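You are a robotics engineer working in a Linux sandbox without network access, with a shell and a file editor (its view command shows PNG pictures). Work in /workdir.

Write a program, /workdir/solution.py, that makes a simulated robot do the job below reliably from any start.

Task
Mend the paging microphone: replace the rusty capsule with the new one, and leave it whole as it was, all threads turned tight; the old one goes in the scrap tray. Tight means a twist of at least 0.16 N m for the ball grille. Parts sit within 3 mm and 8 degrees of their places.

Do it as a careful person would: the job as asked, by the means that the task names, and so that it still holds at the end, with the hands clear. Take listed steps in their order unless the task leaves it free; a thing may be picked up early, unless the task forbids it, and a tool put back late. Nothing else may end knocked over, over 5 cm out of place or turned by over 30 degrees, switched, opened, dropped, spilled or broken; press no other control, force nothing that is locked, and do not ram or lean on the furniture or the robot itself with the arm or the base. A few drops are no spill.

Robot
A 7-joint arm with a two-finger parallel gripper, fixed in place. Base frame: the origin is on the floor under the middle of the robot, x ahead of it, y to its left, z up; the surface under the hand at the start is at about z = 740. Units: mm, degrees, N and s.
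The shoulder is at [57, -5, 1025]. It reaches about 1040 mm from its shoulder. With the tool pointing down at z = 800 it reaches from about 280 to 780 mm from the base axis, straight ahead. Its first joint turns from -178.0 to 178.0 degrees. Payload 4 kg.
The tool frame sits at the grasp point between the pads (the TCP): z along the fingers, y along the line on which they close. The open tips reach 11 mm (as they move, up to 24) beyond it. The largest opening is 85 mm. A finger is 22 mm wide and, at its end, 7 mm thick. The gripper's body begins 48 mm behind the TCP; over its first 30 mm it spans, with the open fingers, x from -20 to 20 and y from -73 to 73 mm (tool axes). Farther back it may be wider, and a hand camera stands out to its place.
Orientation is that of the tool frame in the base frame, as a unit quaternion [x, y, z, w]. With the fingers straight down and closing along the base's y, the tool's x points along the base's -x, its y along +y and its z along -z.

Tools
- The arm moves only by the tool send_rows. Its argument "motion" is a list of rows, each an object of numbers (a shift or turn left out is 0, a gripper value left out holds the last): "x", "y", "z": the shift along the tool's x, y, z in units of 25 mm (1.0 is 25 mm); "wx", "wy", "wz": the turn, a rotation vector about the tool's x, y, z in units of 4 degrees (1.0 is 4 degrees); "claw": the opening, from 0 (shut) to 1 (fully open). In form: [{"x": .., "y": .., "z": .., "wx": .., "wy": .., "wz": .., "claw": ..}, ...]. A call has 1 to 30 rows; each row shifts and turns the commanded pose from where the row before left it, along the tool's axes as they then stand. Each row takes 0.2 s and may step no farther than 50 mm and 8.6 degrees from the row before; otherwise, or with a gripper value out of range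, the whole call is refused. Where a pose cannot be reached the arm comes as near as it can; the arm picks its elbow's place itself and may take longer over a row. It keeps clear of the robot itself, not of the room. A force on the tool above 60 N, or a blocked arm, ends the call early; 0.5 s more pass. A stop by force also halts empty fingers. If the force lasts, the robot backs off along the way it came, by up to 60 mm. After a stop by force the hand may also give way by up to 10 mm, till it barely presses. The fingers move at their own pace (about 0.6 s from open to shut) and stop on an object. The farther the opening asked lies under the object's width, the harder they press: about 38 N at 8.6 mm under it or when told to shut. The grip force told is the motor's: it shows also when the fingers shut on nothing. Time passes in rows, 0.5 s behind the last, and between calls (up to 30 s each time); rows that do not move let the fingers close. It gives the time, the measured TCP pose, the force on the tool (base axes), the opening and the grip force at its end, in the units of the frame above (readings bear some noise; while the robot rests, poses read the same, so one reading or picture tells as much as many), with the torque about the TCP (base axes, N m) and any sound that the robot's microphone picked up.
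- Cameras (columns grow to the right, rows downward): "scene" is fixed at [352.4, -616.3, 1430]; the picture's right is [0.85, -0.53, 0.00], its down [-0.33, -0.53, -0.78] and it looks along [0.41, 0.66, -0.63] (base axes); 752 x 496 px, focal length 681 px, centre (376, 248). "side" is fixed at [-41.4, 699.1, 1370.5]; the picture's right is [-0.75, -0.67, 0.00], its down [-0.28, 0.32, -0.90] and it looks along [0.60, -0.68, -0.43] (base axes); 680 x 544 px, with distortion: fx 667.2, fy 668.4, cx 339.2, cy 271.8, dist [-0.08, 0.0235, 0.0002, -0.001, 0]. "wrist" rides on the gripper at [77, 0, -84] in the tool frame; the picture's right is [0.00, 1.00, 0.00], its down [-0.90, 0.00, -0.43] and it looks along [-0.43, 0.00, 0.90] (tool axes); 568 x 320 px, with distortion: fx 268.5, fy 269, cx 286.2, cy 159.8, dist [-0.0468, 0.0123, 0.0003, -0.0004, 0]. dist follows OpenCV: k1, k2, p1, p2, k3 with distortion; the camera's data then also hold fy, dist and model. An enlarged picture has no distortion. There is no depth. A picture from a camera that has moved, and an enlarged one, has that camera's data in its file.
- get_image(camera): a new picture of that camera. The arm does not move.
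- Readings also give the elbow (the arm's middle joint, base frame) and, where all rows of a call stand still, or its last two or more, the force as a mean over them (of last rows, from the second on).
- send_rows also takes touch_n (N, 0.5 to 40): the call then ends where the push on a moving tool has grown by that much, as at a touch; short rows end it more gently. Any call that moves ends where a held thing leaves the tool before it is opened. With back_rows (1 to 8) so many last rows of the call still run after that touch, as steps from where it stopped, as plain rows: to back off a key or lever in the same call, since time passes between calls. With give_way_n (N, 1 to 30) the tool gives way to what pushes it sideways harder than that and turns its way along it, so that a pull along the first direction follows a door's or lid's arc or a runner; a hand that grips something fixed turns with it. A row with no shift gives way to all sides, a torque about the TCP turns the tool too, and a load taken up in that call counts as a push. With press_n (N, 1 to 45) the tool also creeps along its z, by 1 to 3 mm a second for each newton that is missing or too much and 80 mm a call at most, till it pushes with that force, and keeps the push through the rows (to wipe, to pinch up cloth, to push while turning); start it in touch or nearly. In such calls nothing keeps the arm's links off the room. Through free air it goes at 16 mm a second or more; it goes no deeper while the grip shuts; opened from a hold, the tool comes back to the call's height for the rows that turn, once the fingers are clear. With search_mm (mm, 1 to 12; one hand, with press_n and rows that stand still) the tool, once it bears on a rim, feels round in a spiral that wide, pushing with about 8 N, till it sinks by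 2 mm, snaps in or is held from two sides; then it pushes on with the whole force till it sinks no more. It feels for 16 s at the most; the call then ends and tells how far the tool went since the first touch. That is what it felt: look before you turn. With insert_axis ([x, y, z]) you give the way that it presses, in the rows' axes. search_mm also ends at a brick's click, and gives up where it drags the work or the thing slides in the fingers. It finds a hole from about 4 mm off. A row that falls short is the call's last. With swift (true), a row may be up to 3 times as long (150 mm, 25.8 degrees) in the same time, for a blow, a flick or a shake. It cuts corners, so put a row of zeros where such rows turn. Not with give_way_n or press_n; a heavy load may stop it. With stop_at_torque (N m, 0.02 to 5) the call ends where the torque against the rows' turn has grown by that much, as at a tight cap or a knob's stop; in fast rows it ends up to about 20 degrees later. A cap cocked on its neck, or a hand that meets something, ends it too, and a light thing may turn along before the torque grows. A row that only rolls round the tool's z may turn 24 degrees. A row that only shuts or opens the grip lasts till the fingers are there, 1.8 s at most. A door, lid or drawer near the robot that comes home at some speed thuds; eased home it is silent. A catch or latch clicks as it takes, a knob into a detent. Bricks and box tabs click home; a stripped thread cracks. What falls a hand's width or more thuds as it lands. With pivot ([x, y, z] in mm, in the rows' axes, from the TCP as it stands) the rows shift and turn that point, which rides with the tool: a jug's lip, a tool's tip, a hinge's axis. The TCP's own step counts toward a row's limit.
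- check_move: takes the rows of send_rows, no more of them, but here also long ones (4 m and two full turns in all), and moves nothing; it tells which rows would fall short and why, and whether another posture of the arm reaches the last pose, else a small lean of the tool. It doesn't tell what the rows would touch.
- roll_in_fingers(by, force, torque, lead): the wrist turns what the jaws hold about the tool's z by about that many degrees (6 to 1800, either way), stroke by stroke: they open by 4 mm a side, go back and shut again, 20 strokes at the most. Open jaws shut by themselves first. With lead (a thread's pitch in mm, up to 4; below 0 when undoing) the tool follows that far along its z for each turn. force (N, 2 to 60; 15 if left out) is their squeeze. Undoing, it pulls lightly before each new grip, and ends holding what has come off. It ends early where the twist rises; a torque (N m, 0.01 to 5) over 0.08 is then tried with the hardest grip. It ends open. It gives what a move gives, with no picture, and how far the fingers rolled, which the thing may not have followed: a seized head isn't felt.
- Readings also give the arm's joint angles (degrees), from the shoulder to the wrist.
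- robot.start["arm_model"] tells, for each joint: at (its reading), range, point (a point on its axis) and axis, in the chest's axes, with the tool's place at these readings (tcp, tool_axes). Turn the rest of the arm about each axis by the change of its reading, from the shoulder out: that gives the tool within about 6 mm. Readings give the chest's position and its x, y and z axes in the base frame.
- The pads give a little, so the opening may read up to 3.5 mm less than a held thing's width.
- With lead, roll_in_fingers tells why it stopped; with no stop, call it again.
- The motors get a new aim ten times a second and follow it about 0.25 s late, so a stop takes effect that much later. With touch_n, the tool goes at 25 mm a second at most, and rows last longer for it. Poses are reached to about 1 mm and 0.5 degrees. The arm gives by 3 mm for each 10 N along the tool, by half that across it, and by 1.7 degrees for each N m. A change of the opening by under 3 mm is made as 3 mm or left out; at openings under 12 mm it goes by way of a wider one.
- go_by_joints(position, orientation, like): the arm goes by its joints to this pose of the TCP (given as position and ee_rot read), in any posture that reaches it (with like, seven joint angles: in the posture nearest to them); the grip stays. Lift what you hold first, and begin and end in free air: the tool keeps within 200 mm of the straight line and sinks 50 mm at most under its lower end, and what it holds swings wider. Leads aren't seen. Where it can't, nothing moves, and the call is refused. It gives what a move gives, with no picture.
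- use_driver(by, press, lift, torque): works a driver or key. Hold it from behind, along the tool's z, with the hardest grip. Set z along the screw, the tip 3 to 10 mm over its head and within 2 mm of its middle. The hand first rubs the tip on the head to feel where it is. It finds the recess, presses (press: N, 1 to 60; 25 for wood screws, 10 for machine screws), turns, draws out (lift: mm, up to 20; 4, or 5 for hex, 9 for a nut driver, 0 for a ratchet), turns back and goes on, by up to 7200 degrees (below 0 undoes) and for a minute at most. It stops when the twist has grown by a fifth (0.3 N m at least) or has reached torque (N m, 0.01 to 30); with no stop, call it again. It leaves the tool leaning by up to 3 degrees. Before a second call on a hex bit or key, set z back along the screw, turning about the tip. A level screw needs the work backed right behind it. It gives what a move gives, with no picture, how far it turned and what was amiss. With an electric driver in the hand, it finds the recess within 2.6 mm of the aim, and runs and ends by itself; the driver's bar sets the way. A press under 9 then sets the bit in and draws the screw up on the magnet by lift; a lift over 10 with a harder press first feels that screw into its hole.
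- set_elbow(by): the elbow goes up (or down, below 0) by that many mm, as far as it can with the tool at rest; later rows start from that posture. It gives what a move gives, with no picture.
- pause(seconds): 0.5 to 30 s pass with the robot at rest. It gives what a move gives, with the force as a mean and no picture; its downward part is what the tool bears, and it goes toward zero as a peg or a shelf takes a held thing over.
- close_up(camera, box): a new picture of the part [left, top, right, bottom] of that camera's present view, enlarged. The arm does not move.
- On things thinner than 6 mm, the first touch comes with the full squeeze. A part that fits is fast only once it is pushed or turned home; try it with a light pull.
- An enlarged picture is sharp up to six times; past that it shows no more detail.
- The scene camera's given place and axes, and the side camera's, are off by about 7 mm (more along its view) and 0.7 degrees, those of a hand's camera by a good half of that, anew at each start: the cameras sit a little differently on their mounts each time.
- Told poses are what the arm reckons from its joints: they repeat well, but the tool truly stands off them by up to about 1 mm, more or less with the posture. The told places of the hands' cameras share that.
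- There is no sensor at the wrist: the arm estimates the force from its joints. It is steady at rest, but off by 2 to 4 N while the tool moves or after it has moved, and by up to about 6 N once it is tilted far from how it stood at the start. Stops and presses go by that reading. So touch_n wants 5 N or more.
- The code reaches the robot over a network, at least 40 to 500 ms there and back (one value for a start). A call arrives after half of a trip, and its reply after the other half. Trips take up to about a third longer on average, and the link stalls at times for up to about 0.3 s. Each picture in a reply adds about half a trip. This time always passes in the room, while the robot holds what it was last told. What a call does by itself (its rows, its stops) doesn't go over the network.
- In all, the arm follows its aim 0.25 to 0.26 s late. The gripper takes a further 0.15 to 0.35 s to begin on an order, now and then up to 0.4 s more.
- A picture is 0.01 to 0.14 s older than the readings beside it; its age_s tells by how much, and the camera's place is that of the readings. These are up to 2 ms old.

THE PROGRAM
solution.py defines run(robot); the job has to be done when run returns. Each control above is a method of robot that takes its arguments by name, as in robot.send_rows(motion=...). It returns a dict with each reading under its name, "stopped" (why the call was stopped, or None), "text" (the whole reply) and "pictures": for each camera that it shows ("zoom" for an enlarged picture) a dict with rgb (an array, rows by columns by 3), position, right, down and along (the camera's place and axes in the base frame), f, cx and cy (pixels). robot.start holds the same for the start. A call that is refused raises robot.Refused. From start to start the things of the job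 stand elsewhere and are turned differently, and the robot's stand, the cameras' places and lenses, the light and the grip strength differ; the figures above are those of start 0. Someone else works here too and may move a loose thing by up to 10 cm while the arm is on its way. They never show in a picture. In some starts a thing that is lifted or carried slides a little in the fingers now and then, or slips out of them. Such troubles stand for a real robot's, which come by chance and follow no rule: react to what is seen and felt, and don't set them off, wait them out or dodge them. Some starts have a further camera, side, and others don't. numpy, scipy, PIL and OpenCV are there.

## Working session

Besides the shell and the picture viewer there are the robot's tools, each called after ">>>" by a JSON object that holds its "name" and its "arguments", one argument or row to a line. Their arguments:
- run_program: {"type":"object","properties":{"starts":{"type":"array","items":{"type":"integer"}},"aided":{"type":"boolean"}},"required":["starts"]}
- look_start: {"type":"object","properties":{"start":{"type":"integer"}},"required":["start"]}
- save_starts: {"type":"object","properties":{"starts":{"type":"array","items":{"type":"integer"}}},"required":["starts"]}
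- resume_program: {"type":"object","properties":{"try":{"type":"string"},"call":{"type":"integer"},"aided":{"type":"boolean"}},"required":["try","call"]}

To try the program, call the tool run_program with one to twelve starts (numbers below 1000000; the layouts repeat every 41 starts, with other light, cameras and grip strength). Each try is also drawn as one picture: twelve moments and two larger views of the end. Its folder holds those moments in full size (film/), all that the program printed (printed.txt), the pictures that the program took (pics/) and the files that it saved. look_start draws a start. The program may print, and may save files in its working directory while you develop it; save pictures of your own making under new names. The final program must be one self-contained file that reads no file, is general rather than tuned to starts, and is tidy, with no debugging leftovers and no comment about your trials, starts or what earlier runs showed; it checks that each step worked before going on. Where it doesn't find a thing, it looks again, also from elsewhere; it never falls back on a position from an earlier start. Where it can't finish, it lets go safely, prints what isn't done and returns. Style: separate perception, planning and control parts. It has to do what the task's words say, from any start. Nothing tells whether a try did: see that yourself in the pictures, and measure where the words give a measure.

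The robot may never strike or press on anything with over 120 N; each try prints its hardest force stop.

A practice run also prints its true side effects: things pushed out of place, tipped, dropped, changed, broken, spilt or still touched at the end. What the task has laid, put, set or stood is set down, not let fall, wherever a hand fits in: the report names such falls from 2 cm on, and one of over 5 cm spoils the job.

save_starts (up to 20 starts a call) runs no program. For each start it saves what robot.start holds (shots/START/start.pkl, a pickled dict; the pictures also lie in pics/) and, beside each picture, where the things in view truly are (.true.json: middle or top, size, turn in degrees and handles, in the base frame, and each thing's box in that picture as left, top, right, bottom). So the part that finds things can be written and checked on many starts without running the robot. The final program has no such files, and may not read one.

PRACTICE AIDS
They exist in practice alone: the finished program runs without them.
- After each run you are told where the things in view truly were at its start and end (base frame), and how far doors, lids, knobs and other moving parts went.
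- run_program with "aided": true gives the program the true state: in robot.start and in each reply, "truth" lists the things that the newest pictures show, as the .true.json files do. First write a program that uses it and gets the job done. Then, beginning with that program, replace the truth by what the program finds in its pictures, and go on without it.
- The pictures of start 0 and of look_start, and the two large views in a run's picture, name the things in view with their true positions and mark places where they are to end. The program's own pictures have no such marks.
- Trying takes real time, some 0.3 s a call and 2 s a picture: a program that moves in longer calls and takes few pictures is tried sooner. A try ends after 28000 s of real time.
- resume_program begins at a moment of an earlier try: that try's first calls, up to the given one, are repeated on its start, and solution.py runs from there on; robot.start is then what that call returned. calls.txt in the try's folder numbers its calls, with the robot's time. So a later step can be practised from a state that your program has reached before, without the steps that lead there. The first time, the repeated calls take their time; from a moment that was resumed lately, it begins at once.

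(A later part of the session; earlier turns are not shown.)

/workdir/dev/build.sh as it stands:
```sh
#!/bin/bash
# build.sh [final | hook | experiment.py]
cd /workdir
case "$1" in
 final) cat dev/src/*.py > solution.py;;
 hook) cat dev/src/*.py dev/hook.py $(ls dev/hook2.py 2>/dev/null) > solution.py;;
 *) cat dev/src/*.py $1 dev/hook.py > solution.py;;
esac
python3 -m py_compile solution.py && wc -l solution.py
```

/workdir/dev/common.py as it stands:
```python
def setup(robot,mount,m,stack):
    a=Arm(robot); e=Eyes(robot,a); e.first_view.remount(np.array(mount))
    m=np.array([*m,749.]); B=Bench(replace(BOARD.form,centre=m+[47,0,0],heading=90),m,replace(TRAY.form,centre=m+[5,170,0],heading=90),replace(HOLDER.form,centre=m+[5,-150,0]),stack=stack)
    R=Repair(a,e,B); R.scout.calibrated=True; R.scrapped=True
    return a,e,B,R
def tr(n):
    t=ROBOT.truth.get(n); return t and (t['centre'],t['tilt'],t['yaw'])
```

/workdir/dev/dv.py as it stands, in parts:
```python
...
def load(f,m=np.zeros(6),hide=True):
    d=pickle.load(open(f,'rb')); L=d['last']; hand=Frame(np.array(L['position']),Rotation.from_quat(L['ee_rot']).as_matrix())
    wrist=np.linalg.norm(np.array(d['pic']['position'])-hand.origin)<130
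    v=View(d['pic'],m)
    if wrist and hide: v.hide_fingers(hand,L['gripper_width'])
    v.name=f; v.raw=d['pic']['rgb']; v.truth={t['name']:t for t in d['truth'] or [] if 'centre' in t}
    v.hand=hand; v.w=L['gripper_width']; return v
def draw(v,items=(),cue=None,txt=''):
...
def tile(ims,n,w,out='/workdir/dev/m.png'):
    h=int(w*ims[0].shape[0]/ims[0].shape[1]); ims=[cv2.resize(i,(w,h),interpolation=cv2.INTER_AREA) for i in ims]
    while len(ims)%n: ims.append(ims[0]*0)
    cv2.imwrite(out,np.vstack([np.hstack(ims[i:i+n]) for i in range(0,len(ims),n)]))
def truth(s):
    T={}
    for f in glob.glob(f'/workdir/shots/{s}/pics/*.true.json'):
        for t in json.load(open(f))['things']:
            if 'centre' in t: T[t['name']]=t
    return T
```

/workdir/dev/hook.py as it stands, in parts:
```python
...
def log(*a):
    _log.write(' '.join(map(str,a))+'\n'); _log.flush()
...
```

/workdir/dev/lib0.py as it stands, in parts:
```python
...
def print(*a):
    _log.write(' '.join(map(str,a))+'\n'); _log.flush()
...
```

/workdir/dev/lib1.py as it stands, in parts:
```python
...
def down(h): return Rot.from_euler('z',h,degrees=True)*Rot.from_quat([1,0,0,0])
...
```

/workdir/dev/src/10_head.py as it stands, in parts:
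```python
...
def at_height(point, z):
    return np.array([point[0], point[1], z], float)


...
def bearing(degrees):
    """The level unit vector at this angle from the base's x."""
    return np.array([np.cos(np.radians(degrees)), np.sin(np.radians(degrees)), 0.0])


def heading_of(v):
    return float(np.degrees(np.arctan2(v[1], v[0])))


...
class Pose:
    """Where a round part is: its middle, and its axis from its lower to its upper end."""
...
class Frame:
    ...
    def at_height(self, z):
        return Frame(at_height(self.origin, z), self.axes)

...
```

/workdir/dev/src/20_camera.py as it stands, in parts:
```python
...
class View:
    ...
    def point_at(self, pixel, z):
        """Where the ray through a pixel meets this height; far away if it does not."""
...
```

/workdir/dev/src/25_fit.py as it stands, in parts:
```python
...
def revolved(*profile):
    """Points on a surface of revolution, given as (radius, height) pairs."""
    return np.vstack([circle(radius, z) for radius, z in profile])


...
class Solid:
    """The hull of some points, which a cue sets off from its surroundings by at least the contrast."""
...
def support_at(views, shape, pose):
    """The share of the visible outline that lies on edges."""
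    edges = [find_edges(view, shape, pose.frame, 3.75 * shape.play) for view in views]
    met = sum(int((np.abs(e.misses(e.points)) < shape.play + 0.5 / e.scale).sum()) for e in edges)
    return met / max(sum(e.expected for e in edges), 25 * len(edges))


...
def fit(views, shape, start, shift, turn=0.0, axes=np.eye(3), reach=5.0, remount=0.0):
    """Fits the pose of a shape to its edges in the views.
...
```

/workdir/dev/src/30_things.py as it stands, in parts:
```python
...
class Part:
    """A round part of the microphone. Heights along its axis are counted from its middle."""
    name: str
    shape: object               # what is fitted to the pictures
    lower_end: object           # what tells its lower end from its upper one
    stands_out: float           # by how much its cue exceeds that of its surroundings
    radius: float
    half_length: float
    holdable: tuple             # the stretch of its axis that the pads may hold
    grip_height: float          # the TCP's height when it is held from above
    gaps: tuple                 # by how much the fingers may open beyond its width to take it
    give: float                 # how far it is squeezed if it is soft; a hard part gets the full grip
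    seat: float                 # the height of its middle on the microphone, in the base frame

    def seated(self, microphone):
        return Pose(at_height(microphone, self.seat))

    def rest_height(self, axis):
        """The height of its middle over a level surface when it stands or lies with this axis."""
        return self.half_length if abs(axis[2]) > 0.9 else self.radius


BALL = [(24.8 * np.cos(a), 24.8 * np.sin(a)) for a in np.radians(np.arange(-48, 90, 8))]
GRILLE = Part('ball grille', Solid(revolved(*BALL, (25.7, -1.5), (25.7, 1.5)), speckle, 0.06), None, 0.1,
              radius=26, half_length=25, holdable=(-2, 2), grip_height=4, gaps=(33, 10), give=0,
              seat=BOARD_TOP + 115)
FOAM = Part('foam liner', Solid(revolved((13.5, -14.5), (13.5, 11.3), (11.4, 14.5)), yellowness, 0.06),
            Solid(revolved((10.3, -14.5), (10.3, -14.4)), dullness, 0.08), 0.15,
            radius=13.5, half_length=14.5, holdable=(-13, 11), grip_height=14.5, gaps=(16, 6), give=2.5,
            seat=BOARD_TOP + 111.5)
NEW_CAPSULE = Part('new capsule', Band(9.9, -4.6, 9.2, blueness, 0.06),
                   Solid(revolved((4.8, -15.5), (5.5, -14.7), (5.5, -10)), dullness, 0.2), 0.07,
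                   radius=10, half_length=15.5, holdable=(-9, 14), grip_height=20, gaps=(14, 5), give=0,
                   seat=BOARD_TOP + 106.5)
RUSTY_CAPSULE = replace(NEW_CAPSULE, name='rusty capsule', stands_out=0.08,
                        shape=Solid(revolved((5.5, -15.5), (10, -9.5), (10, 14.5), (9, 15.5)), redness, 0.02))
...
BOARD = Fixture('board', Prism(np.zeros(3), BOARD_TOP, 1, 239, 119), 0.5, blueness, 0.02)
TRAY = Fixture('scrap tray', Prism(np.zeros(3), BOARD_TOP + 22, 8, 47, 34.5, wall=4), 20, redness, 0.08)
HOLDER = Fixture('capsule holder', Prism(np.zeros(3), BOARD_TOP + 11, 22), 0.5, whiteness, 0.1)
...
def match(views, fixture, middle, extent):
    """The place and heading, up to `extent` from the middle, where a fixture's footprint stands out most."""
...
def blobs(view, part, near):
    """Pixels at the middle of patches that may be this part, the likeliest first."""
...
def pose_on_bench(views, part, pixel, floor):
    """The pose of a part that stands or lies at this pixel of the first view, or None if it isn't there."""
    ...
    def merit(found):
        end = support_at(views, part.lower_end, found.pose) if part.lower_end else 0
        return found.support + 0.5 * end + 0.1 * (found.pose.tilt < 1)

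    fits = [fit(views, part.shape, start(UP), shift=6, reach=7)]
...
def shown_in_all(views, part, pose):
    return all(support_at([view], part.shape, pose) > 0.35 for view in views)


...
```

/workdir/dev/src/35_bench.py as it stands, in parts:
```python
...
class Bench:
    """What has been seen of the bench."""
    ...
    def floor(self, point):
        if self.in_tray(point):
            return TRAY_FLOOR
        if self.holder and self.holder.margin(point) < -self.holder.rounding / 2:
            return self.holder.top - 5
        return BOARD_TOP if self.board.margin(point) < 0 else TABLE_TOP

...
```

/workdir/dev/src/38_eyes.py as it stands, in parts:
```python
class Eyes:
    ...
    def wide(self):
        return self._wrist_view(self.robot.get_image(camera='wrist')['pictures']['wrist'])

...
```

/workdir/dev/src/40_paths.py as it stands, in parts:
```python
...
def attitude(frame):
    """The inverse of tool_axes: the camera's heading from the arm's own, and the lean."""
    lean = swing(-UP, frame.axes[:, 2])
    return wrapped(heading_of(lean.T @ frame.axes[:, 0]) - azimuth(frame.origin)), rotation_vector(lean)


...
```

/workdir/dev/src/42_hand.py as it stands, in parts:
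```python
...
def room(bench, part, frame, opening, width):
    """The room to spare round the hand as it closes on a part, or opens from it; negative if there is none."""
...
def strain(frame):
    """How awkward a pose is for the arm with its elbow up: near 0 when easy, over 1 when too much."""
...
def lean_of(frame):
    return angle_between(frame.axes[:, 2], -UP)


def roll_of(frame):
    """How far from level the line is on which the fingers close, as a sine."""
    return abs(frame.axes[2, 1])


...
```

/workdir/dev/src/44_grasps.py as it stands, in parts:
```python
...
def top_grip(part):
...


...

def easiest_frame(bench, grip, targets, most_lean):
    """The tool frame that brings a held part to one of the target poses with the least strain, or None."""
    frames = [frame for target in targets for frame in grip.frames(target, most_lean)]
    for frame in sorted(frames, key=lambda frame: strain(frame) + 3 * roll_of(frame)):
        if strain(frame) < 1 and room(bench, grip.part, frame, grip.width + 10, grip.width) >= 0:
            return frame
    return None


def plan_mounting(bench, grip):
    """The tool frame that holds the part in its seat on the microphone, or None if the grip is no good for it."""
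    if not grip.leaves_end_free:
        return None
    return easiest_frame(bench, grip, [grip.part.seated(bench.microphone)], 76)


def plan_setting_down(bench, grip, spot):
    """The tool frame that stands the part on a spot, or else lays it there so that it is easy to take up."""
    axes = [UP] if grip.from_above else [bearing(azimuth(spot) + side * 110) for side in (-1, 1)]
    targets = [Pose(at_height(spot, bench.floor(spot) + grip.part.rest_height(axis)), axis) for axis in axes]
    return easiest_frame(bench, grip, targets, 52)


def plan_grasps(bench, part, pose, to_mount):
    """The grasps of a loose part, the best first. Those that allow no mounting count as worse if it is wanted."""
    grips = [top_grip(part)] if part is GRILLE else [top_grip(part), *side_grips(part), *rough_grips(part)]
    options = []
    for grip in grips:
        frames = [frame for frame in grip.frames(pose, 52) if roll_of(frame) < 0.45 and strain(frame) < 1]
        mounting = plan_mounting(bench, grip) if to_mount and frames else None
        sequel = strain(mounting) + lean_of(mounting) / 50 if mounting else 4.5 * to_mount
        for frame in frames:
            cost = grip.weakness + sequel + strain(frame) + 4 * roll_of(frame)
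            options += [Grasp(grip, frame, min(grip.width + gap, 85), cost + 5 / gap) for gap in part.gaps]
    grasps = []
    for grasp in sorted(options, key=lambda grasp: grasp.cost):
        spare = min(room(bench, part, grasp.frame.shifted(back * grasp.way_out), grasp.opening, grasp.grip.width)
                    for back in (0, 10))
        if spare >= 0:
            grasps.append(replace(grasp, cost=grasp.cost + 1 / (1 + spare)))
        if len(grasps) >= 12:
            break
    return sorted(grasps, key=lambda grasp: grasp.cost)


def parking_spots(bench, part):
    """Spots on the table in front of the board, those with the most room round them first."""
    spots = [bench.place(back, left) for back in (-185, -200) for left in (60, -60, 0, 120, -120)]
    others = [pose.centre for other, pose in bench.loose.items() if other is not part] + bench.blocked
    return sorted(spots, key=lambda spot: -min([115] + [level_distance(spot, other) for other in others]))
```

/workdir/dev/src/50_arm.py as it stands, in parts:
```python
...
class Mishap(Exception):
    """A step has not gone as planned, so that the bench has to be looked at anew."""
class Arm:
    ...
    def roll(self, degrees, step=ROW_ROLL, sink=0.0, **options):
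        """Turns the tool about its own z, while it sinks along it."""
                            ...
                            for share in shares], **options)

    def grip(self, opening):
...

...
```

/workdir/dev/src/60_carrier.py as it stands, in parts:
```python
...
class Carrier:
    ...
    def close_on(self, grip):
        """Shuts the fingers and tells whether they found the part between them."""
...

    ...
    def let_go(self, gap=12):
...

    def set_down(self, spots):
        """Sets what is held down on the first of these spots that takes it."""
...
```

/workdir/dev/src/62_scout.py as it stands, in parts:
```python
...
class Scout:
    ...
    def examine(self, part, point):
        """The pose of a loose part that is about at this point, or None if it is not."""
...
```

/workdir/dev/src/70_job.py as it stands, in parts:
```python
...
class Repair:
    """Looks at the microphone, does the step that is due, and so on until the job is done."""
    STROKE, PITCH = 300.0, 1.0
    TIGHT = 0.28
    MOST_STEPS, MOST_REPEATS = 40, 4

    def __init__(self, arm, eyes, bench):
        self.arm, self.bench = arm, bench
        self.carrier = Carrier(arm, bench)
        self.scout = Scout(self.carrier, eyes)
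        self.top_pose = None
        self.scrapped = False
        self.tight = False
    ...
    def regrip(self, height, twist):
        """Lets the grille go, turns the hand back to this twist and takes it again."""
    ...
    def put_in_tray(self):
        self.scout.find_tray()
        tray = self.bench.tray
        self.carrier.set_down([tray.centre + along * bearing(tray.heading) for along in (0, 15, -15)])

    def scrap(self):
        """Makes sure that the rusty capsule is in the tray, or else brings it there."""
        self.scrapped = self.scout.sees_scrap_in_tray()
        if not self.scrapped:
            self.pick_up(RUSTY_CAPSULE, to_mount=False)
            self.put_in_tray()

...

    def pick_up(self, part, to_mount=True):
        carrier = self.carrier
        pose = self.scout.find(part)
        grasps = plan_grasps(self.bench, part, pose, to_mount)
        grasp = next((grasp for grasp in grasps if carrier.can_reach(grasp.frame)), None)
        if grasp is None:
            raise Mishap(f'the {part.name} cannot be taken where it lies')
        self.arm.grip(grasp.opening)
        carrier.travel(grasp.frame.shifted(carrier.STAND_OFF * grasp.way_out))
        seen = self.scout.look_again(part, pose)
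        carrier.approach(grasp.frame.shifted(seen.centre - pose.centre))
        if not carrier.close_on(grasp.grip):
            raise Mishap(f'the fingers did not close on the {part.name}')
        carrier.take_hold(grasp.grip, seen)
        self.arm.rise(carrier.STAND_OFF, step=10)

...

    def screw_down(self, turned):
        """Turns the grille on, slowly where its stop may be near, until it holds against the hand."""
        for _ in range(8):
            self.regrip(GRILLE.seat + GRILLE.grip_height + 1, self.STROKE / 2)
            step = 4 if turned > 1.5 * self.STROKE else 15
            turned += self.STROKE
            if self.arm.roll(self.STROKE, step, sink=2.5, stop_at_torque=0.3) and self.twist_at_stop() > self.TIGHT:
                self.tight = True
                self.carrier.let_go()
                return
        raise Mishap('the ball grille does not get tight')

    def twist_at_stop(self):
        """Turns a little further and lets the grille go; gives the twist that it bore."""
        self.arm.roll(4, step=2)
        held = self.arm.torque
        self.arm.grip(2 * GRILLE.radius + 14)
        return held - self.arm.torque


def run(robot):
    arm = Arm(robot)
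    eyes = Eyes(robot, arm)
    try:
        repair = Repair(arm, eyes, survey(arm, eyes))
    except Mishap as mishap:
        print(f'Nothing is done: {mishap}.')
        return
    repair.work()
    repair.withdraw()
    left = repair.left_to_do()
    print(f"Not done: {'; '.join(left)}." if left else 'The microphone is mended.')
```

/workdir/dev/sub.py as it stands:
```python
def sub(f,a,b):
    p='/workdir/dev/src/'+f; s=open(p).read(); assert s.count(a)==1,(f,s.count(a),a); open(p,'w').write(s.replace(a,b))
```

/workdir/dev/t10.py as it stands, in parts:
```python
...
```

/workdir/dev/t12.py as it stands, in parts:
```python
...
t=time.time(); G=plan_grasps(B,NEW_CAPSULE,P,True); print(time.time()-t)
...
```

```bash
cd /workdir; dev/lg.sh 019 | cut -c1-330
```

```text
== 019_start43 >take_off@35 >take_off@137 >take_off@164 >scrap@195 >fit_capsule@207 (sl90E le10 tw-65 ro0.01 op45) >fit_capsule@252 (sl40 le50 tw71 ro0.00 op34) >press_capsule@296 >fit_foam@314 (sl0 le0 tw44 ro0.00 op43) 
   [225] n14 {'touch_n': 6} t 343.8 p [635.5, -219.3, 888.8] tw1 le0 F [-1.1, -4.5, 1.5] Tz 0.16 w 24.8 1.4 ST 9: the held thing left the tool; the comm
   >fit_grille@354 (sl0 le0 tw-40 ro0.00 op85) T0.88 | mic  635. -219.  797. -91.0
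== 019_start44 >take_off@43 >take_off@156 >take_off@189 >scrap@225 >fit_capsule@239 (sl0 le0 tw-3 ro0.00 op34) >press_capsule@284 
   # neck new capsule [ 685.7 -167.9 854.8] tilt0 h34 err[ 0.7 2.1 -0.2] ttilt0
   >fit_foam@305 
   # examine foam liner [ 548.2 -226.8 754.5] -> [ 548.4 -225.9 755.2] tilt0 h0 err[0.4 2.1 1.2] ttilt0
   (sl0 le0 tw-35 ro0.00 op43) 
   [197] n14 {'touch_n': 6} t 343.1 p [685.5, -168.4, 889.5] tw-25 le0 F [0.0, -0.2, -0.2] Tz -0.04 w 24.8 2.6 ST 10: the held thing left the tool; the com
   
   # neck foam liner [ 685.6 -167.8 860.4] tilt0 h-18 err[0.6 2.2 0.4] ttilt0
   >fit_grille@356 (sl0 le0 tw22 ro0.00 op85) T0.03 T0.33 | mic  686. -169.  797. -90.0
== 019_start46 >take_off@43 >take_off@160 >take_off@193 >scrap@229 >fit_capsule@245 (sl0 le0 tw-37 ro0.00 op34) >press_capsule@288 >fit_foam@310 (sl0 le0 tw-40 ro0.00 op43) >fit_grille@357 (sl0 le0 tw17 ro0.00 op85) low5.3 T0.04 T0.02 T0.06 T0.28 T0.28 T0.26 T0.26 
   !! MISHAP in fit_grille the ball grille does not get tight
   >tighten@543 T0.33 | mic  686. -120.  797. -90.0
== 019_start50 >take_off@38 >take_off@147 low-4.7 >take_off@178 >scrap@213 >fit_capsule@228 
   # examine new capsule [ 539.8 -316.8 759. ] -> [ 539.7 -319.5 772.5] tilt180 h0 err[-0.3 0.5 3.5] ttilt0
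   (sl130 le50 tw-95 ro0.00 op34) 
   # again new capsule [ 540.2 -319.1 772.5] tilt180 h0 err[0.2 0.9 3.5] ttilt0 d [0.5 0.4 0. ]
   
   !! MISHAP in fit_capsule there is no room to set the new capsule down
   | mic  535. -170.  797. -90.0
== 019_start51 >take_off@40 >take_off@152 >take_off@183 >scrap@219 >fit_capsule@233 (sl40 le50 tw48 ro0.00 op34) 
   !! MISHAP in fit_capsule the fingers did not close on the new capsule
   >fit_capsule@270 
   # examine new capsule [ 632.5 -495.7 758.9] -> None
   (sl75 le18 tw74 ro0.17 op34) >fit_capsule@328 (sl60 le30 tw72 ro0.00 op34) low4.9 >press_capsule@383 >fit_foam@403 (sl0 le0 tw-33 ro0.00 op43) 
   [245] n5 t 425.1 p [498.2, -328.4, 791.6] tw-33 le0 F [-1.2, 0.1, -0.1] Tz -0.16 w 24.9 2.4 ST 3: the held thing left the tool; the comm
   
   !! MISHAP in fit_foam stopped in row 3: the held thing left the tool; the commanded pose is now the measured one
   
   # inhand foam liner [-0.3 0. 14.3] [-0. -0. -1.] slide [-1. -0.1 5.7] tilt 0 1
   >fit_foam@446 (sl0 le0 tw-33 ro0.00 op43) >fit_grille@491 (sl0 le0 tw35 ro0.00 op85) T0.02 T0.24 T0.32 | mic  635. -271.  797. -90.0
== 019_start54 >take_off@37 >take_off@143 >take_off@172 >scrap@203 >fit_capsule@217 
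   !! MISHAP in fit_capsule the new capsule cannot be taken where it lies
   >fit_capsule@241 (sl90 le10 tw87 ro0.17 op34) >fit_capsule@284 (sl40 le50 tw72 ro0.00 op34) >press_capsule@328 >fit_foam@346 (sl0 le0 tw-40 ro0.00 op43) 
   [240] n14 {'touch_n': 6} t 376.6 p [683.3, -219.3, 891.8] tw9 le0 F [0.8, 0.8, -1.0] Tz 0.28 w 25.9 7.6 ST 10: the held thing left the tool; the com
   >fit_grille@387 (sl0 le0 tw28 ro0.00 op85) low5.8 T0.2 T0.28 T0.34 | mic  684. -220.  797. -90.0
== 019_start66 >take_off@37 >take_off@144 >take_off@172 >scrap@205 >fit_capsule@219 (sl75 le15 tw6 ro0.00 op34) >fit_capsule@261 (sl60 le30 tw-72 ro0.00 op34) >press_capsule@304 >fit_foam@323 (sl0 le0 tw-32 ro0.00 op43) 
   !! MISHAP in look_again the foam liner has been moved
   >fit_foam@350 
   # examine foam liner [ 497.6 -227.9 754.9] -> None
   (sl0 le0 tw-4 ro0.00 op43) >fit_grille@401 (sl0 le0 tw24 ro0.00 op85) T0.01 T0.66 | mic  634. -170.  797. -90.0
== 019_start74 >take_off@38 >take_off@142 >take_off@169 >scrap@201 >fit_capsule@213 (sl130 le18 tw-47 ro0.16 op34) >fit_capsule@257 (sl110 le21 tw-70 ro0.00 op34) >fit_capsule@295 (sl110 le21 tw-69 ro0.00 op34) >fit_capsule@332 (sl90 le1 tw-70 ro0.00 op34) >fit_capsule@371 (sl75 le15 tw71 ro0.00 op34) low3.3 >press_capsule@433 >
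   [311] n14 {'touch_n': 6} t 481.2 p [686.0, -220.7, 889.8] tw-31 le0 F [0.9, -1.4, 0.9] Tz 0.14 w 24.0 2.5 ST 9: the held thing left the tool; the comm
   >fit_grille@491 (sl0 le0 tw-42 ro0.00 op85) T0.67 | mic  686. -220.  797. -90.0
== 019_start75 >take_off@47 
   # inhand ball grille [0. 0. 4.] [-0. -0. -1.] slide [1.1 0.5 2.5] tilt 0 0
   >take_off@173 >take_off@211 >scrap@254 >fit_capsule@273 (sl75 le18 tw125 ro0.17 op34) low4.8 >press_capsule@357 >fit_foam@383 (sl0 le0 tw-40 ro0.00 op43) 
   [196] n14 {'touch_n': 6} t 421.7 p [586.9, -169.4, 887.8] tw8 le0 F [-0.1, 0.9, 0.6] Tz 0.13 w 25.9 6.4 ST 9: the held thing left the tool; the comm
   >fit_grille@436 (sl0 le0 tw25 ro0.00 op85) low5.7 T0.04 T0.79 | mic  586. -169.  797. -90.0
== 019_start77 >take_off@35 >take_off@135 >take_off@164 >scrap@194 >fit_capsule@207 (sl90E le20 tw-35 ro0.00 op45) >fit_capsule@249 (sl60 le30 tw72 ro0.00 op34) >press_capsule@293 >fit_foam@312 (sl0 le0 tw-30 ro0.00 op43) 
   [222] n14 {'touch_n': 6} t 339.7 p [583.8, -270.4, 891.2] tw-3 le0 F [-0.4, -0.2, 0.3] Tz 0.11 w 25.2 2.4 ST 9: the held thing left the tool; the comm
   >fit_grille@351 (sl0 le0 tw-32 ro0.00 op85) low5.5 T0.29 | mic  585. -270.  797. -90.0
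== 019_start79 >take_off@38 >take_off@149 >take_off@179 >scrap@213 >fit_capsule@227 (sl40 le50 tw57 ro0.00 op34) low4.4 >press_capsule@282 >fit_foam@302 (sl0 le0 tw-38 ro0.00 op43) >fit_grille@346 (sl0 le0 tw29 ro0.00 op85) T0.56 | mic  635. -220.  797. -92.0
== 019_start83 >take_off@39 >take_off@145 >take_off@175 >scrap@210 >fit_capsule@224 (sl90E le0 tw-64 ro0.01 op49) >fit_capsule@274 (sl75 le15 tw-73 ro0.00 op34) >press_capsule@321 >fit_foam@342 (sl0 le0 tw-41 ro0.00 op43) >fit_grille@384 (sl0 le0 tw11 ro0.00 op85) T0.18 T0.26 T0.26 T0.73 | mic 585. -71. 797. -90.0
```

```bash
cd /workdir; grep -E "^# (examine|plan|inhand|cal)|check_move.*short" runs/019_start74/log.txt | sed 's/  */ /g' | cut -c1-170| sed -n '1p;5,22p'; grep -E "^# (examine|plan|cal)|check_move" runs/019_start54/log.txt | sed 's/  */ /g' | cut -c1-170 | sed -n '1p;5,12p'; grep -E "^# (cal)" runs/019_start50/log.txt;  python3 - <<'EOF'
exec(open('/workdir/dev/dv.py').read())
import re
def mount(r): return np.array([float(x) for x in re.search(r'mount \[([^]]*)\]',open(f'/workdir/runs/{r}/log.txt').read()).group(1).split()])
ims=[]
for r in ('019_start50','019_start44'):
    fs=sorted(glob.glob(f'/workdir/runs/{r}/*examine*'))[:2]
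    vs=[load(f,mount(r)) for f in fs]; ims+=[draw(v) for v in vs]
tile(ims,4,330)
EOF
```

```text
# cal mount [-2.74 -0.5 -0.49 0.22 -0.32 -0.12] mic [ 685.7 -219.3 749. ] board [ 733.5 -217.5 749. ] tray [691. -47.7 771. ] holder [ 691.3 -369.4 760. ] cap [ 690.5 -47
# examine new capsule [ 690.5 -475.7 759. ] -> [ 686.5 -469.4 754.6] tilt114 h-79 err[ 1.5 0.6 -0.4] ttilt115
# plan 12 sl130 le18 tw-47 ro0.16 op34 c6.5 strain0.39
# inhand new capsule [-4.3 0. 19.4] [0.77 0. 0.64] slide [-0.8 0.4 -1.3] tilt 90 91
# examine new capsule [ 533.5 -218.3 750. ] -> [ 547.6 -219. 749.9] tilt89 h85 err[ 0.6 1. -0.1] ttilt90
# plan 12 sl110 le21 tw-70 ro0.00 op34 c5.4 strain0.01
# inhand new capsule [ 1.9 -0. 18.9] [-0.94 0. 0.34] slide [ 1.1 0.1 -0.8] tilt 90 91
# examine new capsule [ 533.5 -218.3 750. ] -> [ 531.3 -217.9 749.7] tilt89 h86 err[ 1.3 1.1 -0.3] ttilt90
# plan 12 sl110 le21 tw-69 ro0.00 op34 c5.4 strain0.01
# inhand new capsule [ 0.8 -0. 18.3] [-0.94 0. 0.34] slide [1.1 0.3 0.2] tilt 90 90
# examine new capsule [ 533.5 -218.3 750. ] -> [ 534. -218.5 749.2] tilt89 h86 err[ 1. 1.5 -0.8] ttilt90
# plan 12 sl90 le1 tw-70 ro0.00 op34 c5.6 strain0.03
# inhand new capsule [ 2.6 -0. 17.7] [-1. 0. -0.] slide [-0.2 0.9 -0.2] tilt 90 91
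# examine new capsule [ 533.5 -218.3 750. ] -> [ 534.5 -217.7 750.2] tilt90 h-135 err[0.5 1.3 0.2] ttilt90
# plan 12 sl75 le15 tw71 ro0.00 op34 c3.0 strain0.10
# inhand new capsule [ 5. 0. 22.1] [-0.97 0. -0.26] slide [ 1. -0.3 -1.5] tilt 0 0
# examine foam liner [ 548.7 -278.3 754.5] -> [ 549.1 -278. 754.9] tilt0 h0 err[1.1 1. 0.9] ttilt0
# plan 12 sl0 le0 tw-40 ro0.00 op43 c0.6 strain0.00
# inhand foam liner [-0.2 -0. 15. ] [-0. -0. -1.] slide [0.2 1. 1. ] tilt 0 0
# cal mount [ 0.14 1.83 3.67 -0.09 0.1 0.05] mic [ 684.1 -219.6 749. ] board [ 731.7 -218.8 749. ] tray [691. -47.9 771. ] holder [ 688. -369.8 760. ] cap [ 685.4 -417.5 
# examine new capsule [ 685.4 -417.5 759. ] -> [ 686.9 -415. 757. ] tilt90 h52 err[-0.1 0. -2. ] ttilt90
# examine new capsule [ 686.9 -415. 757. ] -> [ 686.4 -415.3 757.6] tilt90 h53 err[-0.6 -0.3 -1.4] ttilt90
# plan 12 sl90 le10 tw87 ro0.17 op34 c7.1 strain0.55
 [150] check_move every row is in reach
 [158] check_move every row is in reach
# examine new capsule [ 531. -337.5 750. ] -> [ 532.1 -340.7 749. ] tilt90 h-145 err[-0.9 0.3 -1. ] ttilt90
# plan 12 sl40 le50 tw72 ro0.00 op34 c2.6 strain0.45
 [178] check_move every row is in reach
# cal mount [-2.49 -2.21 -2.13  0.02 -0.18 -0.06] mic [ 534.5 -169.7  749. ] board [ 582.3 -167.4  749. ] tray [539.7   1.7 771. ] holder [ 539.3 -319.7  760. ] cap [ 539.8 -316.8  759. ]
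```

View /workdir/dev/m.png

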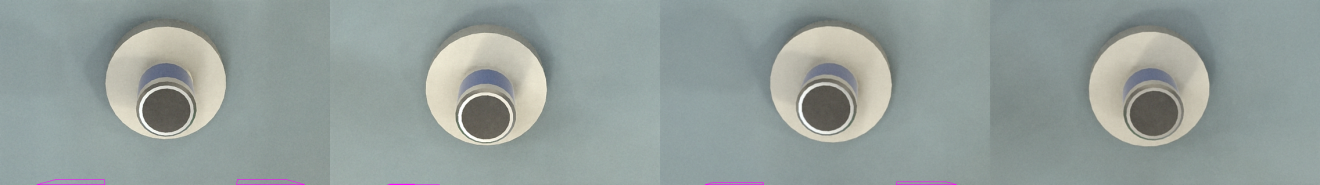

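```bash
cd /workdir; cat > dev/ed.py <<'EOF'
exec(open('/workdir/dev/sub.py').read())
sub('30_things.py',"    lower_end: object           # what tells its lower end from its upper one\n","    ends: tuple                 # the shapes that tell its two ends apart\n")
sub('30_things.py',"speckle, 0.06), None, 0.1,","speckle, 0.06), (), 0.1,")
sub('30_things.py',"            Solid(revolved((10.3, -14.5), (10.3, -14.4)), dullness, 0.08), 0.15,","            (Solid(revolved((10.3, -14.5), (10.3, -14.4)), dullness, 0.08),), 0.15,")
sub('30_things.py',"                   Solid(revolved((4.8, -15.5), (5.5, -14.7), (5.5, -10)), dullness, 0.2), 0.07,","                   (Solid(revolved((4.8, -15.5), (5.5, -14.7), (5.5, -10)), dullness, 0.2),\n                    Solid(revolved((7.8, 15.4), (7.8, 15.5)), dullness, 0.2)), 0.07,")
sub('30_things.py',"""        end = support_at(views, part.lower_end, found.pose) if part.lower_end else 0
        return found.support + 0.5 * end + 0.1 * (found.pose.tilt < 1)
""","""        ends = sum(support_at(views, end, found.pose) for end in part.ends)
        return found.support + 0.5 * ends + 0.1 * (found.pose.tilt < 1)
""")
sub('30_things.py',"""        return None
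    return best.pose if shown_in_all(views, part, best.pose) else None
""","""        return None
    return settled(views, part, best.pose, floor) if shown_in_all(views, part, best.pose) else None


def settled(views, part, pose, floor):
    \"\"\"The pose fitted anew at the height of rest, if it is that of a part which stands or lies flat on the floor.\"\"\"
    height = floor + part.rest_height(pose.axis)
    if abs(pose.centre[2] - height) > 3 or 4 < pose.tilt % 90 < 86:
        return pose
    return fit(views, part.shape, Pose(at_height(pose.centre, height), pose.axis), shift=(3, 3, 0), reach=3).pose
""")
sub('35_bench.py',"self.holder.top - 5","self.holder.top - 6.5")
sub('44_grasps.py',"for back in (-185, -200) for left in (60, -60, 0, 120, -120)]","for back in (-185, -200) for left in (120, -120, 0, 60, -60, 180, -180)]")
sub('44_grasps.py','''def easiest_frame(bench, grip, targets, most_lean):''','''def easiest_frame(bench, grip, targets, most_lean, most_strain):''')
sub('44_grasps.py',"if strain(frame) < 1 and room(","if strain(frame) < most_strain and room(")
sub('44_grasps.py',"[grip.part.seated(bench.microphone)], 76)","[grip.part.seated(bench.microphone)], 76, 1)")
sub('44_grasps.py',"easiest_frame(bench, grip, targets, 52)","easiest_frame(bench, grip, targets, 52, 3)")
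sub('44_grasps.py','''def plan_grasps(bench, part, pose, to_mount):
    """The grasps of a loose part, the best first. Those that allow no mounting count as worse if it is wanted."""
''','''def sequel_cost(bench, grip):
    """How awkward it is to bring a part held like this to where it belongs; None if it can't even be put down."""
    if grip.part is RUSTY_CAPSULE:
        frame = plan_setting_down(bench, grip, bench.tray.centre)
    else:
        frame = plan_mounting(bench, grip)
    if frame:
        return strain(frame) + lean_of(frame) / 50
    frame = plan_setting_down(bench, grip, parking_spots(bench, grip.part)[0])
    return frame and 4.5 + strain(frame)


def plan_grasps(bench, part, pose):
    """The grasps of a loose part, the best first."""
''')
sub('44_grasps.py','''roll_of(frame) < 0.45 and strain(frame) < 1]
        mounting = plan_mounting(bench, grip) if to_mount and frames else None
        sequel = strain(mounting) + lean_of(mounting) / 50 if mounting else 4.5 * to_mount
        for frame in frames:
''','''roll_of(frame) < 0.45 and strain(frame) < 3]
        sequel = sequel_cost(bench, grip) if frames else None
        for frame in frames if sequel is not None else []:
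''')
sub('70_job.py',"self.pick_up(RUSTY_CAPSULE, to_mount=False)","self.pick_up(RUSTY_CAPSULE)")
sub('70_job.py',"def pick_up(self, part, to_mount=True):","def pick_up(self, part):")
sub('70_job.py',"plan_grasps(self.bench, part, pose, to_mount)","plan_grasps(self.bench, part, pose)")
sub('70_job.py','''        self.carrier.set_down([tray.centre + along * bearing(tray.heading) for along in (0, 15, -15)])
''','''        self.carrier.set_down([tray.centre + along * bearing(tray.heading) for along in (0, 15, -15)])
''')
EOF
python3 dev/ed.py; sed -i 's/,True)/)/' dev/t10.py dev/t12.py; cat >> dev/dv.py <<'EOF'
def mount(r): return np.array([float(x) for x in re.search(r'mount \[([^]]*)\]',open(f'/workdir/runs/{r}/log.txt').read()).group(1).split()])
def bench_of(r):
    l=[l for l in open(f'/workdir/runs/{r}/log.txt') if l.startswith('# cal')][0]
    g=np.array([float(x) for x in re.search(r'mic \[([^]]*)\]',l).group(1).split()])
    return Bench(replace(BOARD.form,centre=g+[47,0,0],heading=90),g,replace(TRAY.form,centre=g+[5,170,0],heading=90),replace(HOLDER.form,centre=g+[5,-150,0]))
def examines(r):
    """(part, point, files) of each examine in a run's log"""
    fs=[]
    for l in open(f'/workdir/runs/{r}/log.txt'):
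        m=re.match(r'  \[(\d+)\] pic',l)
        if m: fs+=glob.glob(f'/workdir/runs/{r}/p{int(m.group(1)):03d}examine.pkl')
        m=re.match(r'# examine (\w+ \w+) \[([^]]*)\]',l)
        if m:
            part={p.name:p for p in (GRILLE,FOAM,NEW_CAPSULE,RUSTY_CAPSULE)}[m.group(1)]
            yield part,np.array([float(x) for x in m.group(2).split()]),fs; fs=[]
EOF
cat > dev/t13.py <<'EOF'
exec(open('/workdir/dev/dv.py').read())
import os
for r in sorted(os.path.basename(d) for a in sys.argv[1:] for d in glob.glob('/workdir/runs/'+a+'*')):
    B=bench_of(r)
    for part,point,fs in examines(r):
        if len(fs)<2 or part is not NEW_CAPSULE: continue
        vs=[load(f,mount(r)) for f in fs]; px=blobs(vs[0],part,point); p=vs[0].point_at(px[0],point[2])
        P=pose_on_bench(vs,part,px[0],B.floor(p)); t=vs[1].truth.get(part.name)
        print(r,P and (f'tilt{P.tilt:.0f}/{t["tilt"]} h{heading_of(P.axis):.0f}',P.centre-t['centre'],[round(support_at(vs,e,P),2) for e in (part.shape,*part.ends)]))
EOF
python3 dev/t13.py 019 016_start67
```

```text
016_start67 ('tilt65/64 h17', array([-0.54, -0.2 , -0.07]), [0.99, 0.43, 0.18])
019_start43 ('tilt90/90 h176', array([0.96, 1.13, 0.  ]), [0.92, 0.7, 0.0])
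019_start43 ('tilt90/90 h-149', array([1.1, 1.3, 0. ]), [0.96, 0.56, 0.05])
019_start44 ('tilt0/0 h0', array([0.94, 1.93, 0.  ]), [0.66, 0.04, 0.7])
019_start46 ('tilt0/0 h0', array([ 0.7, -0.4,  0. ]), [0.68, 0.01, 0.68])
019_start50 ('tilt0/0 h0', array([-0.06,  0.41,  0.  ]), [0.69, 0.01, 0.47])
019_start51 ('tilt90/90 h-174', array([0.49, 0.29, 0.  ]), [1.0, 0.52, 0.01])
019_start51 ('tilt90/90 h-141', array([0.64, 0.05, 0.  ]), [0.95, 0.46, 0.04])
019_start51 ('tilt90/90 h-152', array([ 0.25, -0.38,  0.  ]), [0.94, 0.55, 0.09])
019_start54 ('tilt90/90 h52', array([0.19, 0.55, 0.  ]), [0.67, 0.45, 0.0])
019_start54 ('tilt90/90 h53', array([-0.68, -0.32,  0.  ]), [0.79, 0.46, 0.04])
019_start54 ('tilt90/90 h-145', array([-0.91,  0.31,  0.  ]), [0.86, 0.53, 0.06])
019_start66 ('tilt90/90 h155', array([-0.1 ,  0.36,  0.  ]), [1.0, 0.47, 0.14])
019_start66 ('tilt90/90 h103', array([-0.76, -0.63,  0.  ]), [0.99, 0.51, 0.06])
019_start74 ('tilt114/115 h-78', array([ 1.51,  0.66, -0.31]), [0.98, 0.53, 0.26])
019_start74 ('tilt89/90 h85', array([0.6 , 0.95, 0.  ]), [1.0, 0.56, 0.03])
019_start74 ('tilt90/90 h86', array([1.3, 1. , 0. ]), [1.0, 0.56, 0.1])
019_start74 ('tilt90/90 h86', array([1.12, 1.4 , 0.  ]), [0.97, 0.54, 0.11])
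019_start74 ('tilt90/90 h-134', array([0.39, 1.26, 0.  ]), [1.0, 0.56, 0.05])
019_start75 ('tilt90/90 h-91', array([1.36, 0.99, 0.  ]), [1.0, 0.39, 0.07])
019_start77 ('tilt90/90 h-169', array([-1.14, -0.87,  0.  ]), [1.0, 0.6, 0.02])
019_start77 ('tilt90/90 h-156', array([-0.33, -1.09,  0.  ]), [1.0, 0.62, 0.12])
019_start79 ('tilt90/90 h-160', array([-0.63, -0.08,  0.  ]), [1.0, 0.59, 0.02])
019_start83 ('tilt90/90 h42', array([ 0.54, -0.39,  0.  ]), [1.0, 0.58, 0.17])
019_start83 ('tilt90/90 h82', array([ 0.56, -0.64,  0.  ]), [1.0, 0.57, 0.12])
```

```bash
cd /workdir; grep "# cal" runs/019_start46/log.txt | cut -c1-100; grep -B4 "# twist 0.28" runs/019_start46/log.txt | head -5 | cut -c1-150; cat dev/common.py - > dev/e14.py <<'EOF'
def run(robot):
    robot.cap=2000
    a,e,B,R=setup(robot,[0,0,0,0,0,0],[686,-120.3],[NEW_CAPSULE,FOAM,GRILLE])
    def st(tag):
        held=a.torque; w=a.width; a.grip(60); e.wide(); log('#',tag,'tw',round(attitude(a.frame)[0],1),'T',round(held-a.torque,2),'w',w,tr('ball grille')[2],tr('paging microphone')[2]); a.grip(0)
    a.grip(0)
    for i in range(10): a.roll(4,step=2); st('on')
    for i in range(10): a.roll(-8,step=2); st('off')
    for i in range(16): a.roll(6,step=2); st('on')
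EOF
dev/build.sh dev/e14.py
```

```text
# cal mount [ 1.7  -3.11 -2.49 -0.07  0.09  0.02] mic [ 685.4 -120.3  749. ] board [ 733.2 -118.7  7
  [261] n1 claw0.0  t 495.2 p [686.5, -120.1, 870.4] tw150 le0 F [-0.87, 0.17, -0.39] Tz 0.02 w 51.5 34.0 q [-32, 68, -69, 53, 60, 88, 123] 
  [262] n30 {'stop_at_torque': 0.3} t 501.4 p [686.2, -120.1, 870.1] tw63 le0 F [-1.2, 0.5, -0.5] Tz -0.18 w 51.5 33.4 q [-30, 64, -58, 53, 50, 83, 39
  [263] n2  t 502.5 p [686.2, -120.1, 870.1] tw60 le0 F [-0.9, -0.1, 0.6] Tz 0.36 w 51.5 33.7 q [-30, 64, -57, 53, 50, 83, 36] 
  [264] n1 claw66.0  t 503.9 p [686.2, -120.2, 870.2] tw59 le0 F [-0.72, -0.14, 0.46] Tz 0.08 w 66.0 0.0 q [-30, 64, -57, 53, 50, 83, 36] 
# twist 0.28
1724 solution.py
```

>>> {"name": "resume_program", "arguments": {
  "try": "019_start46",
  "call": 264,
  "aided": true
}}

```text
start 46: the program ran to its end; ended at 691 s after 147 calls; force stops 0; side effects: paging grille is still touched; picture: runs/020_start46/film.png
truly, at the start (base frame, mm): new capsule middle [690.0, -270.0, 769.0], turned -90.0 degrees; ball grille middle [685.0, -120.0, 863.0], turned -90.0 degrees; scrap tray top [690.0, 50.0, 753.0], turned -90.0 degrees; scrap tray middle [690.0, 50.0, 760.0], turned -90.0 degrees; paging microphone middle [685.0, -120.0, 797.0], turned -90.0 degrees; microphone board middle [730.0, -120.0, 744.0], turned -90.0 degrees
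truly, at the end (base frame, mm): new capsule middle [685.0, -120.0, 855.0], turned -26.0 degrees; ball grille middle [685.0, -120.0, 863.0], turned -72.0 degrees; rusty capsule middle [689.0, 49.0, 768.0], turned -79.0 degrees; scrap tray top [691.0, 50.0, 753.0], turned -90.0 degrees; paging microphone middle [685.0, -120.0, 797.0], turned -95.0 degrees; microphone board middle [730.0, -120.0, 744.0], turned -90.0 degrees; capsule holder middle [690.0, -270.0, 754.0], turned -90.0 degrees; scrap tray middle [691.0, 50.0, 760.0], turned -90.0 degrees; microphone leaflet middle [987.0, -114.0, 873.0], turned -85.0 degrees
```

```bash
cd /workdir; grep "^#" runs/020_start46/log.txt | cut -c3-190 | paste - - 
```

```text
on tw 54.9 T 0.23 w 51.1 -67.0 -90.0	on tw 51.1 T 0.32 w 50.5 -67.0 -90.0
on tw 47.1 T 0.73 w 49.9 -67.0 -90.0	on tw 42.9 T 0.68 w 50.5 -69.0 -92.0
on tw 39.1 T 0.81 w 50.8 -70.0 -93.0	on tw 35.1 T 0.7 w 51.5 -70.0 -93.0
on tw 31.0 T 0.56 w 51.5 -70.0 -93.0	on tw 27.0 T 0.44 w 51.5 -70.0 -93.0
on tw 23.0 T 0.3 w 51.1 -70.0 -93.0	on tw 19.0 T 0.2 w 50.8 -70.0 -93.0
off tw 26.9 T -0.27 w 50.5 -62.0 -93.0	off tw 35.2 T -0.18 w 50.5 -54.0 -93.0
off tw 42.9 T -0.07 w 50.8 -47.0 -93.0	off tw 51.1 T -0.02 w 50.8 -38.0 -93.0
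off tw 58.9 T 0.03 w 50.8 -31.0 -93.0	off tw 66.9 T 0.01 w 50.8 -23.0 -93.0
off tw 74.9 T -0.06 w 50.5 -14.0 -93.0	off tw 83.0 T -0.11 w 50.5 -6.0 -93.0
off tw 90.9 T -0.03 w 50.5 2.0 -93.0	off tw 99.1 T -0.02 w 50.5 10.0 -93.0
on tw 93.0 T 0.02 w 50.5 4.0 -93.0	on tw 87.2 T 0.0 w 50.5 -2.0 -93.0
on tw 81.0 T 0.04 w 50.5 -8.0 -93.0	on tw 75.1 T 0.02 w 50.5 -14.0 -93.0
on tw 69.0 T 0.03 w 50.5 -20.0 -93.0	on tw 63.0 T 0.01 w 50.5 -26.0 -93.0
on tw 57.3 T 0.01 w 50.5 -32.0 -93.0	on tw 50.8 T 0.02 w 50.5 -38.0 -93.0
on tw 45.0 T 0.03 w 50.5 -44.0 -93.0	on tw 39.2 T 0.18 w 50.5 -50.0 -93.0
on tw 33.2 T 0.15 w 50.5 -55.0 -93.0	on tw 26.8 T 0.26 w 50.5 -61.0 -93.0
on tw 21.0 T 0.36 w 50.5 -66.0 -93.0	on tw 14.8 T 0.62 w 49.9 -70.0 -94.0
on tw 9.2 T 0.69 w 50.8 -71.0 -95.0	on tw 3.3 T 0.73 w 51.5 -72.0 -95.0
```

```bash
cd /workdir; cat > dev/ed.py <<'EOF'
exec(open('/workdir/dev/sub.py').read())
s=open('/workdir/dev/src/70_job.py').read()
a=s.index('    def screw_down('); b=s.index('def run(robot):')
s=s[:a]+'''    def screw_down(self, turned):
        """Turns the grille on, slowly where its seat may be near, until it is tight."""
        for _ in range(12):
            self.regrip(GRILLE.seat + GRILLE.grip_height + 1, self.STROKE / 2)
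            step = 4 if turned > 1.5 * self.STROKE else 15
            turned += self.STROKE
            if self.arm.roll(self.STROKE, step, sink=2.5, stop_at_torque=0.3) and self.nip_up():
                self.tight = True
                self.carrier.let_go()
                return
        raise Mishap('the ball grille does not get tight')

    def nip_up(self):
        """Turns on by small steps as long as the grille resists; tells whether it came to bear the tight twist."""
        for _ in range(6):
            twist = self.try_twist()
            if twist > self.TIGHT:
                return True
            if twist < self.TIGHT / 3 or attitude(self.arm.aim)[0] < -self.STROKE / 2:
                break
            self.carrier.close_on(top_grip(GRILLE))
        return False

    def try_twist(self):
        """Turns a little further and lets the grille go; the fall of the torque is the twist that it bore."""
        self.arm.roll(4, step=2)
        held = self.arm.torque
        self.arm.grip(2 * GRILLE.radius + 14)
        return held - self.arm.torque


'''+s[b:]
s=s.replace("    TIGHT = 0.28\n","    TIGHT = 0.3         # N m, with a margin over the 0.16 that are asked\n")
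open('/workdir/dev/src/70_job.py','w').write(s)
EOF
python3 dev/ed.py; sed -i 's/twist_at_stop/try_twist/' dev/hook2.py; dev/build.sh hook
```

```text
1766 solution.py
```

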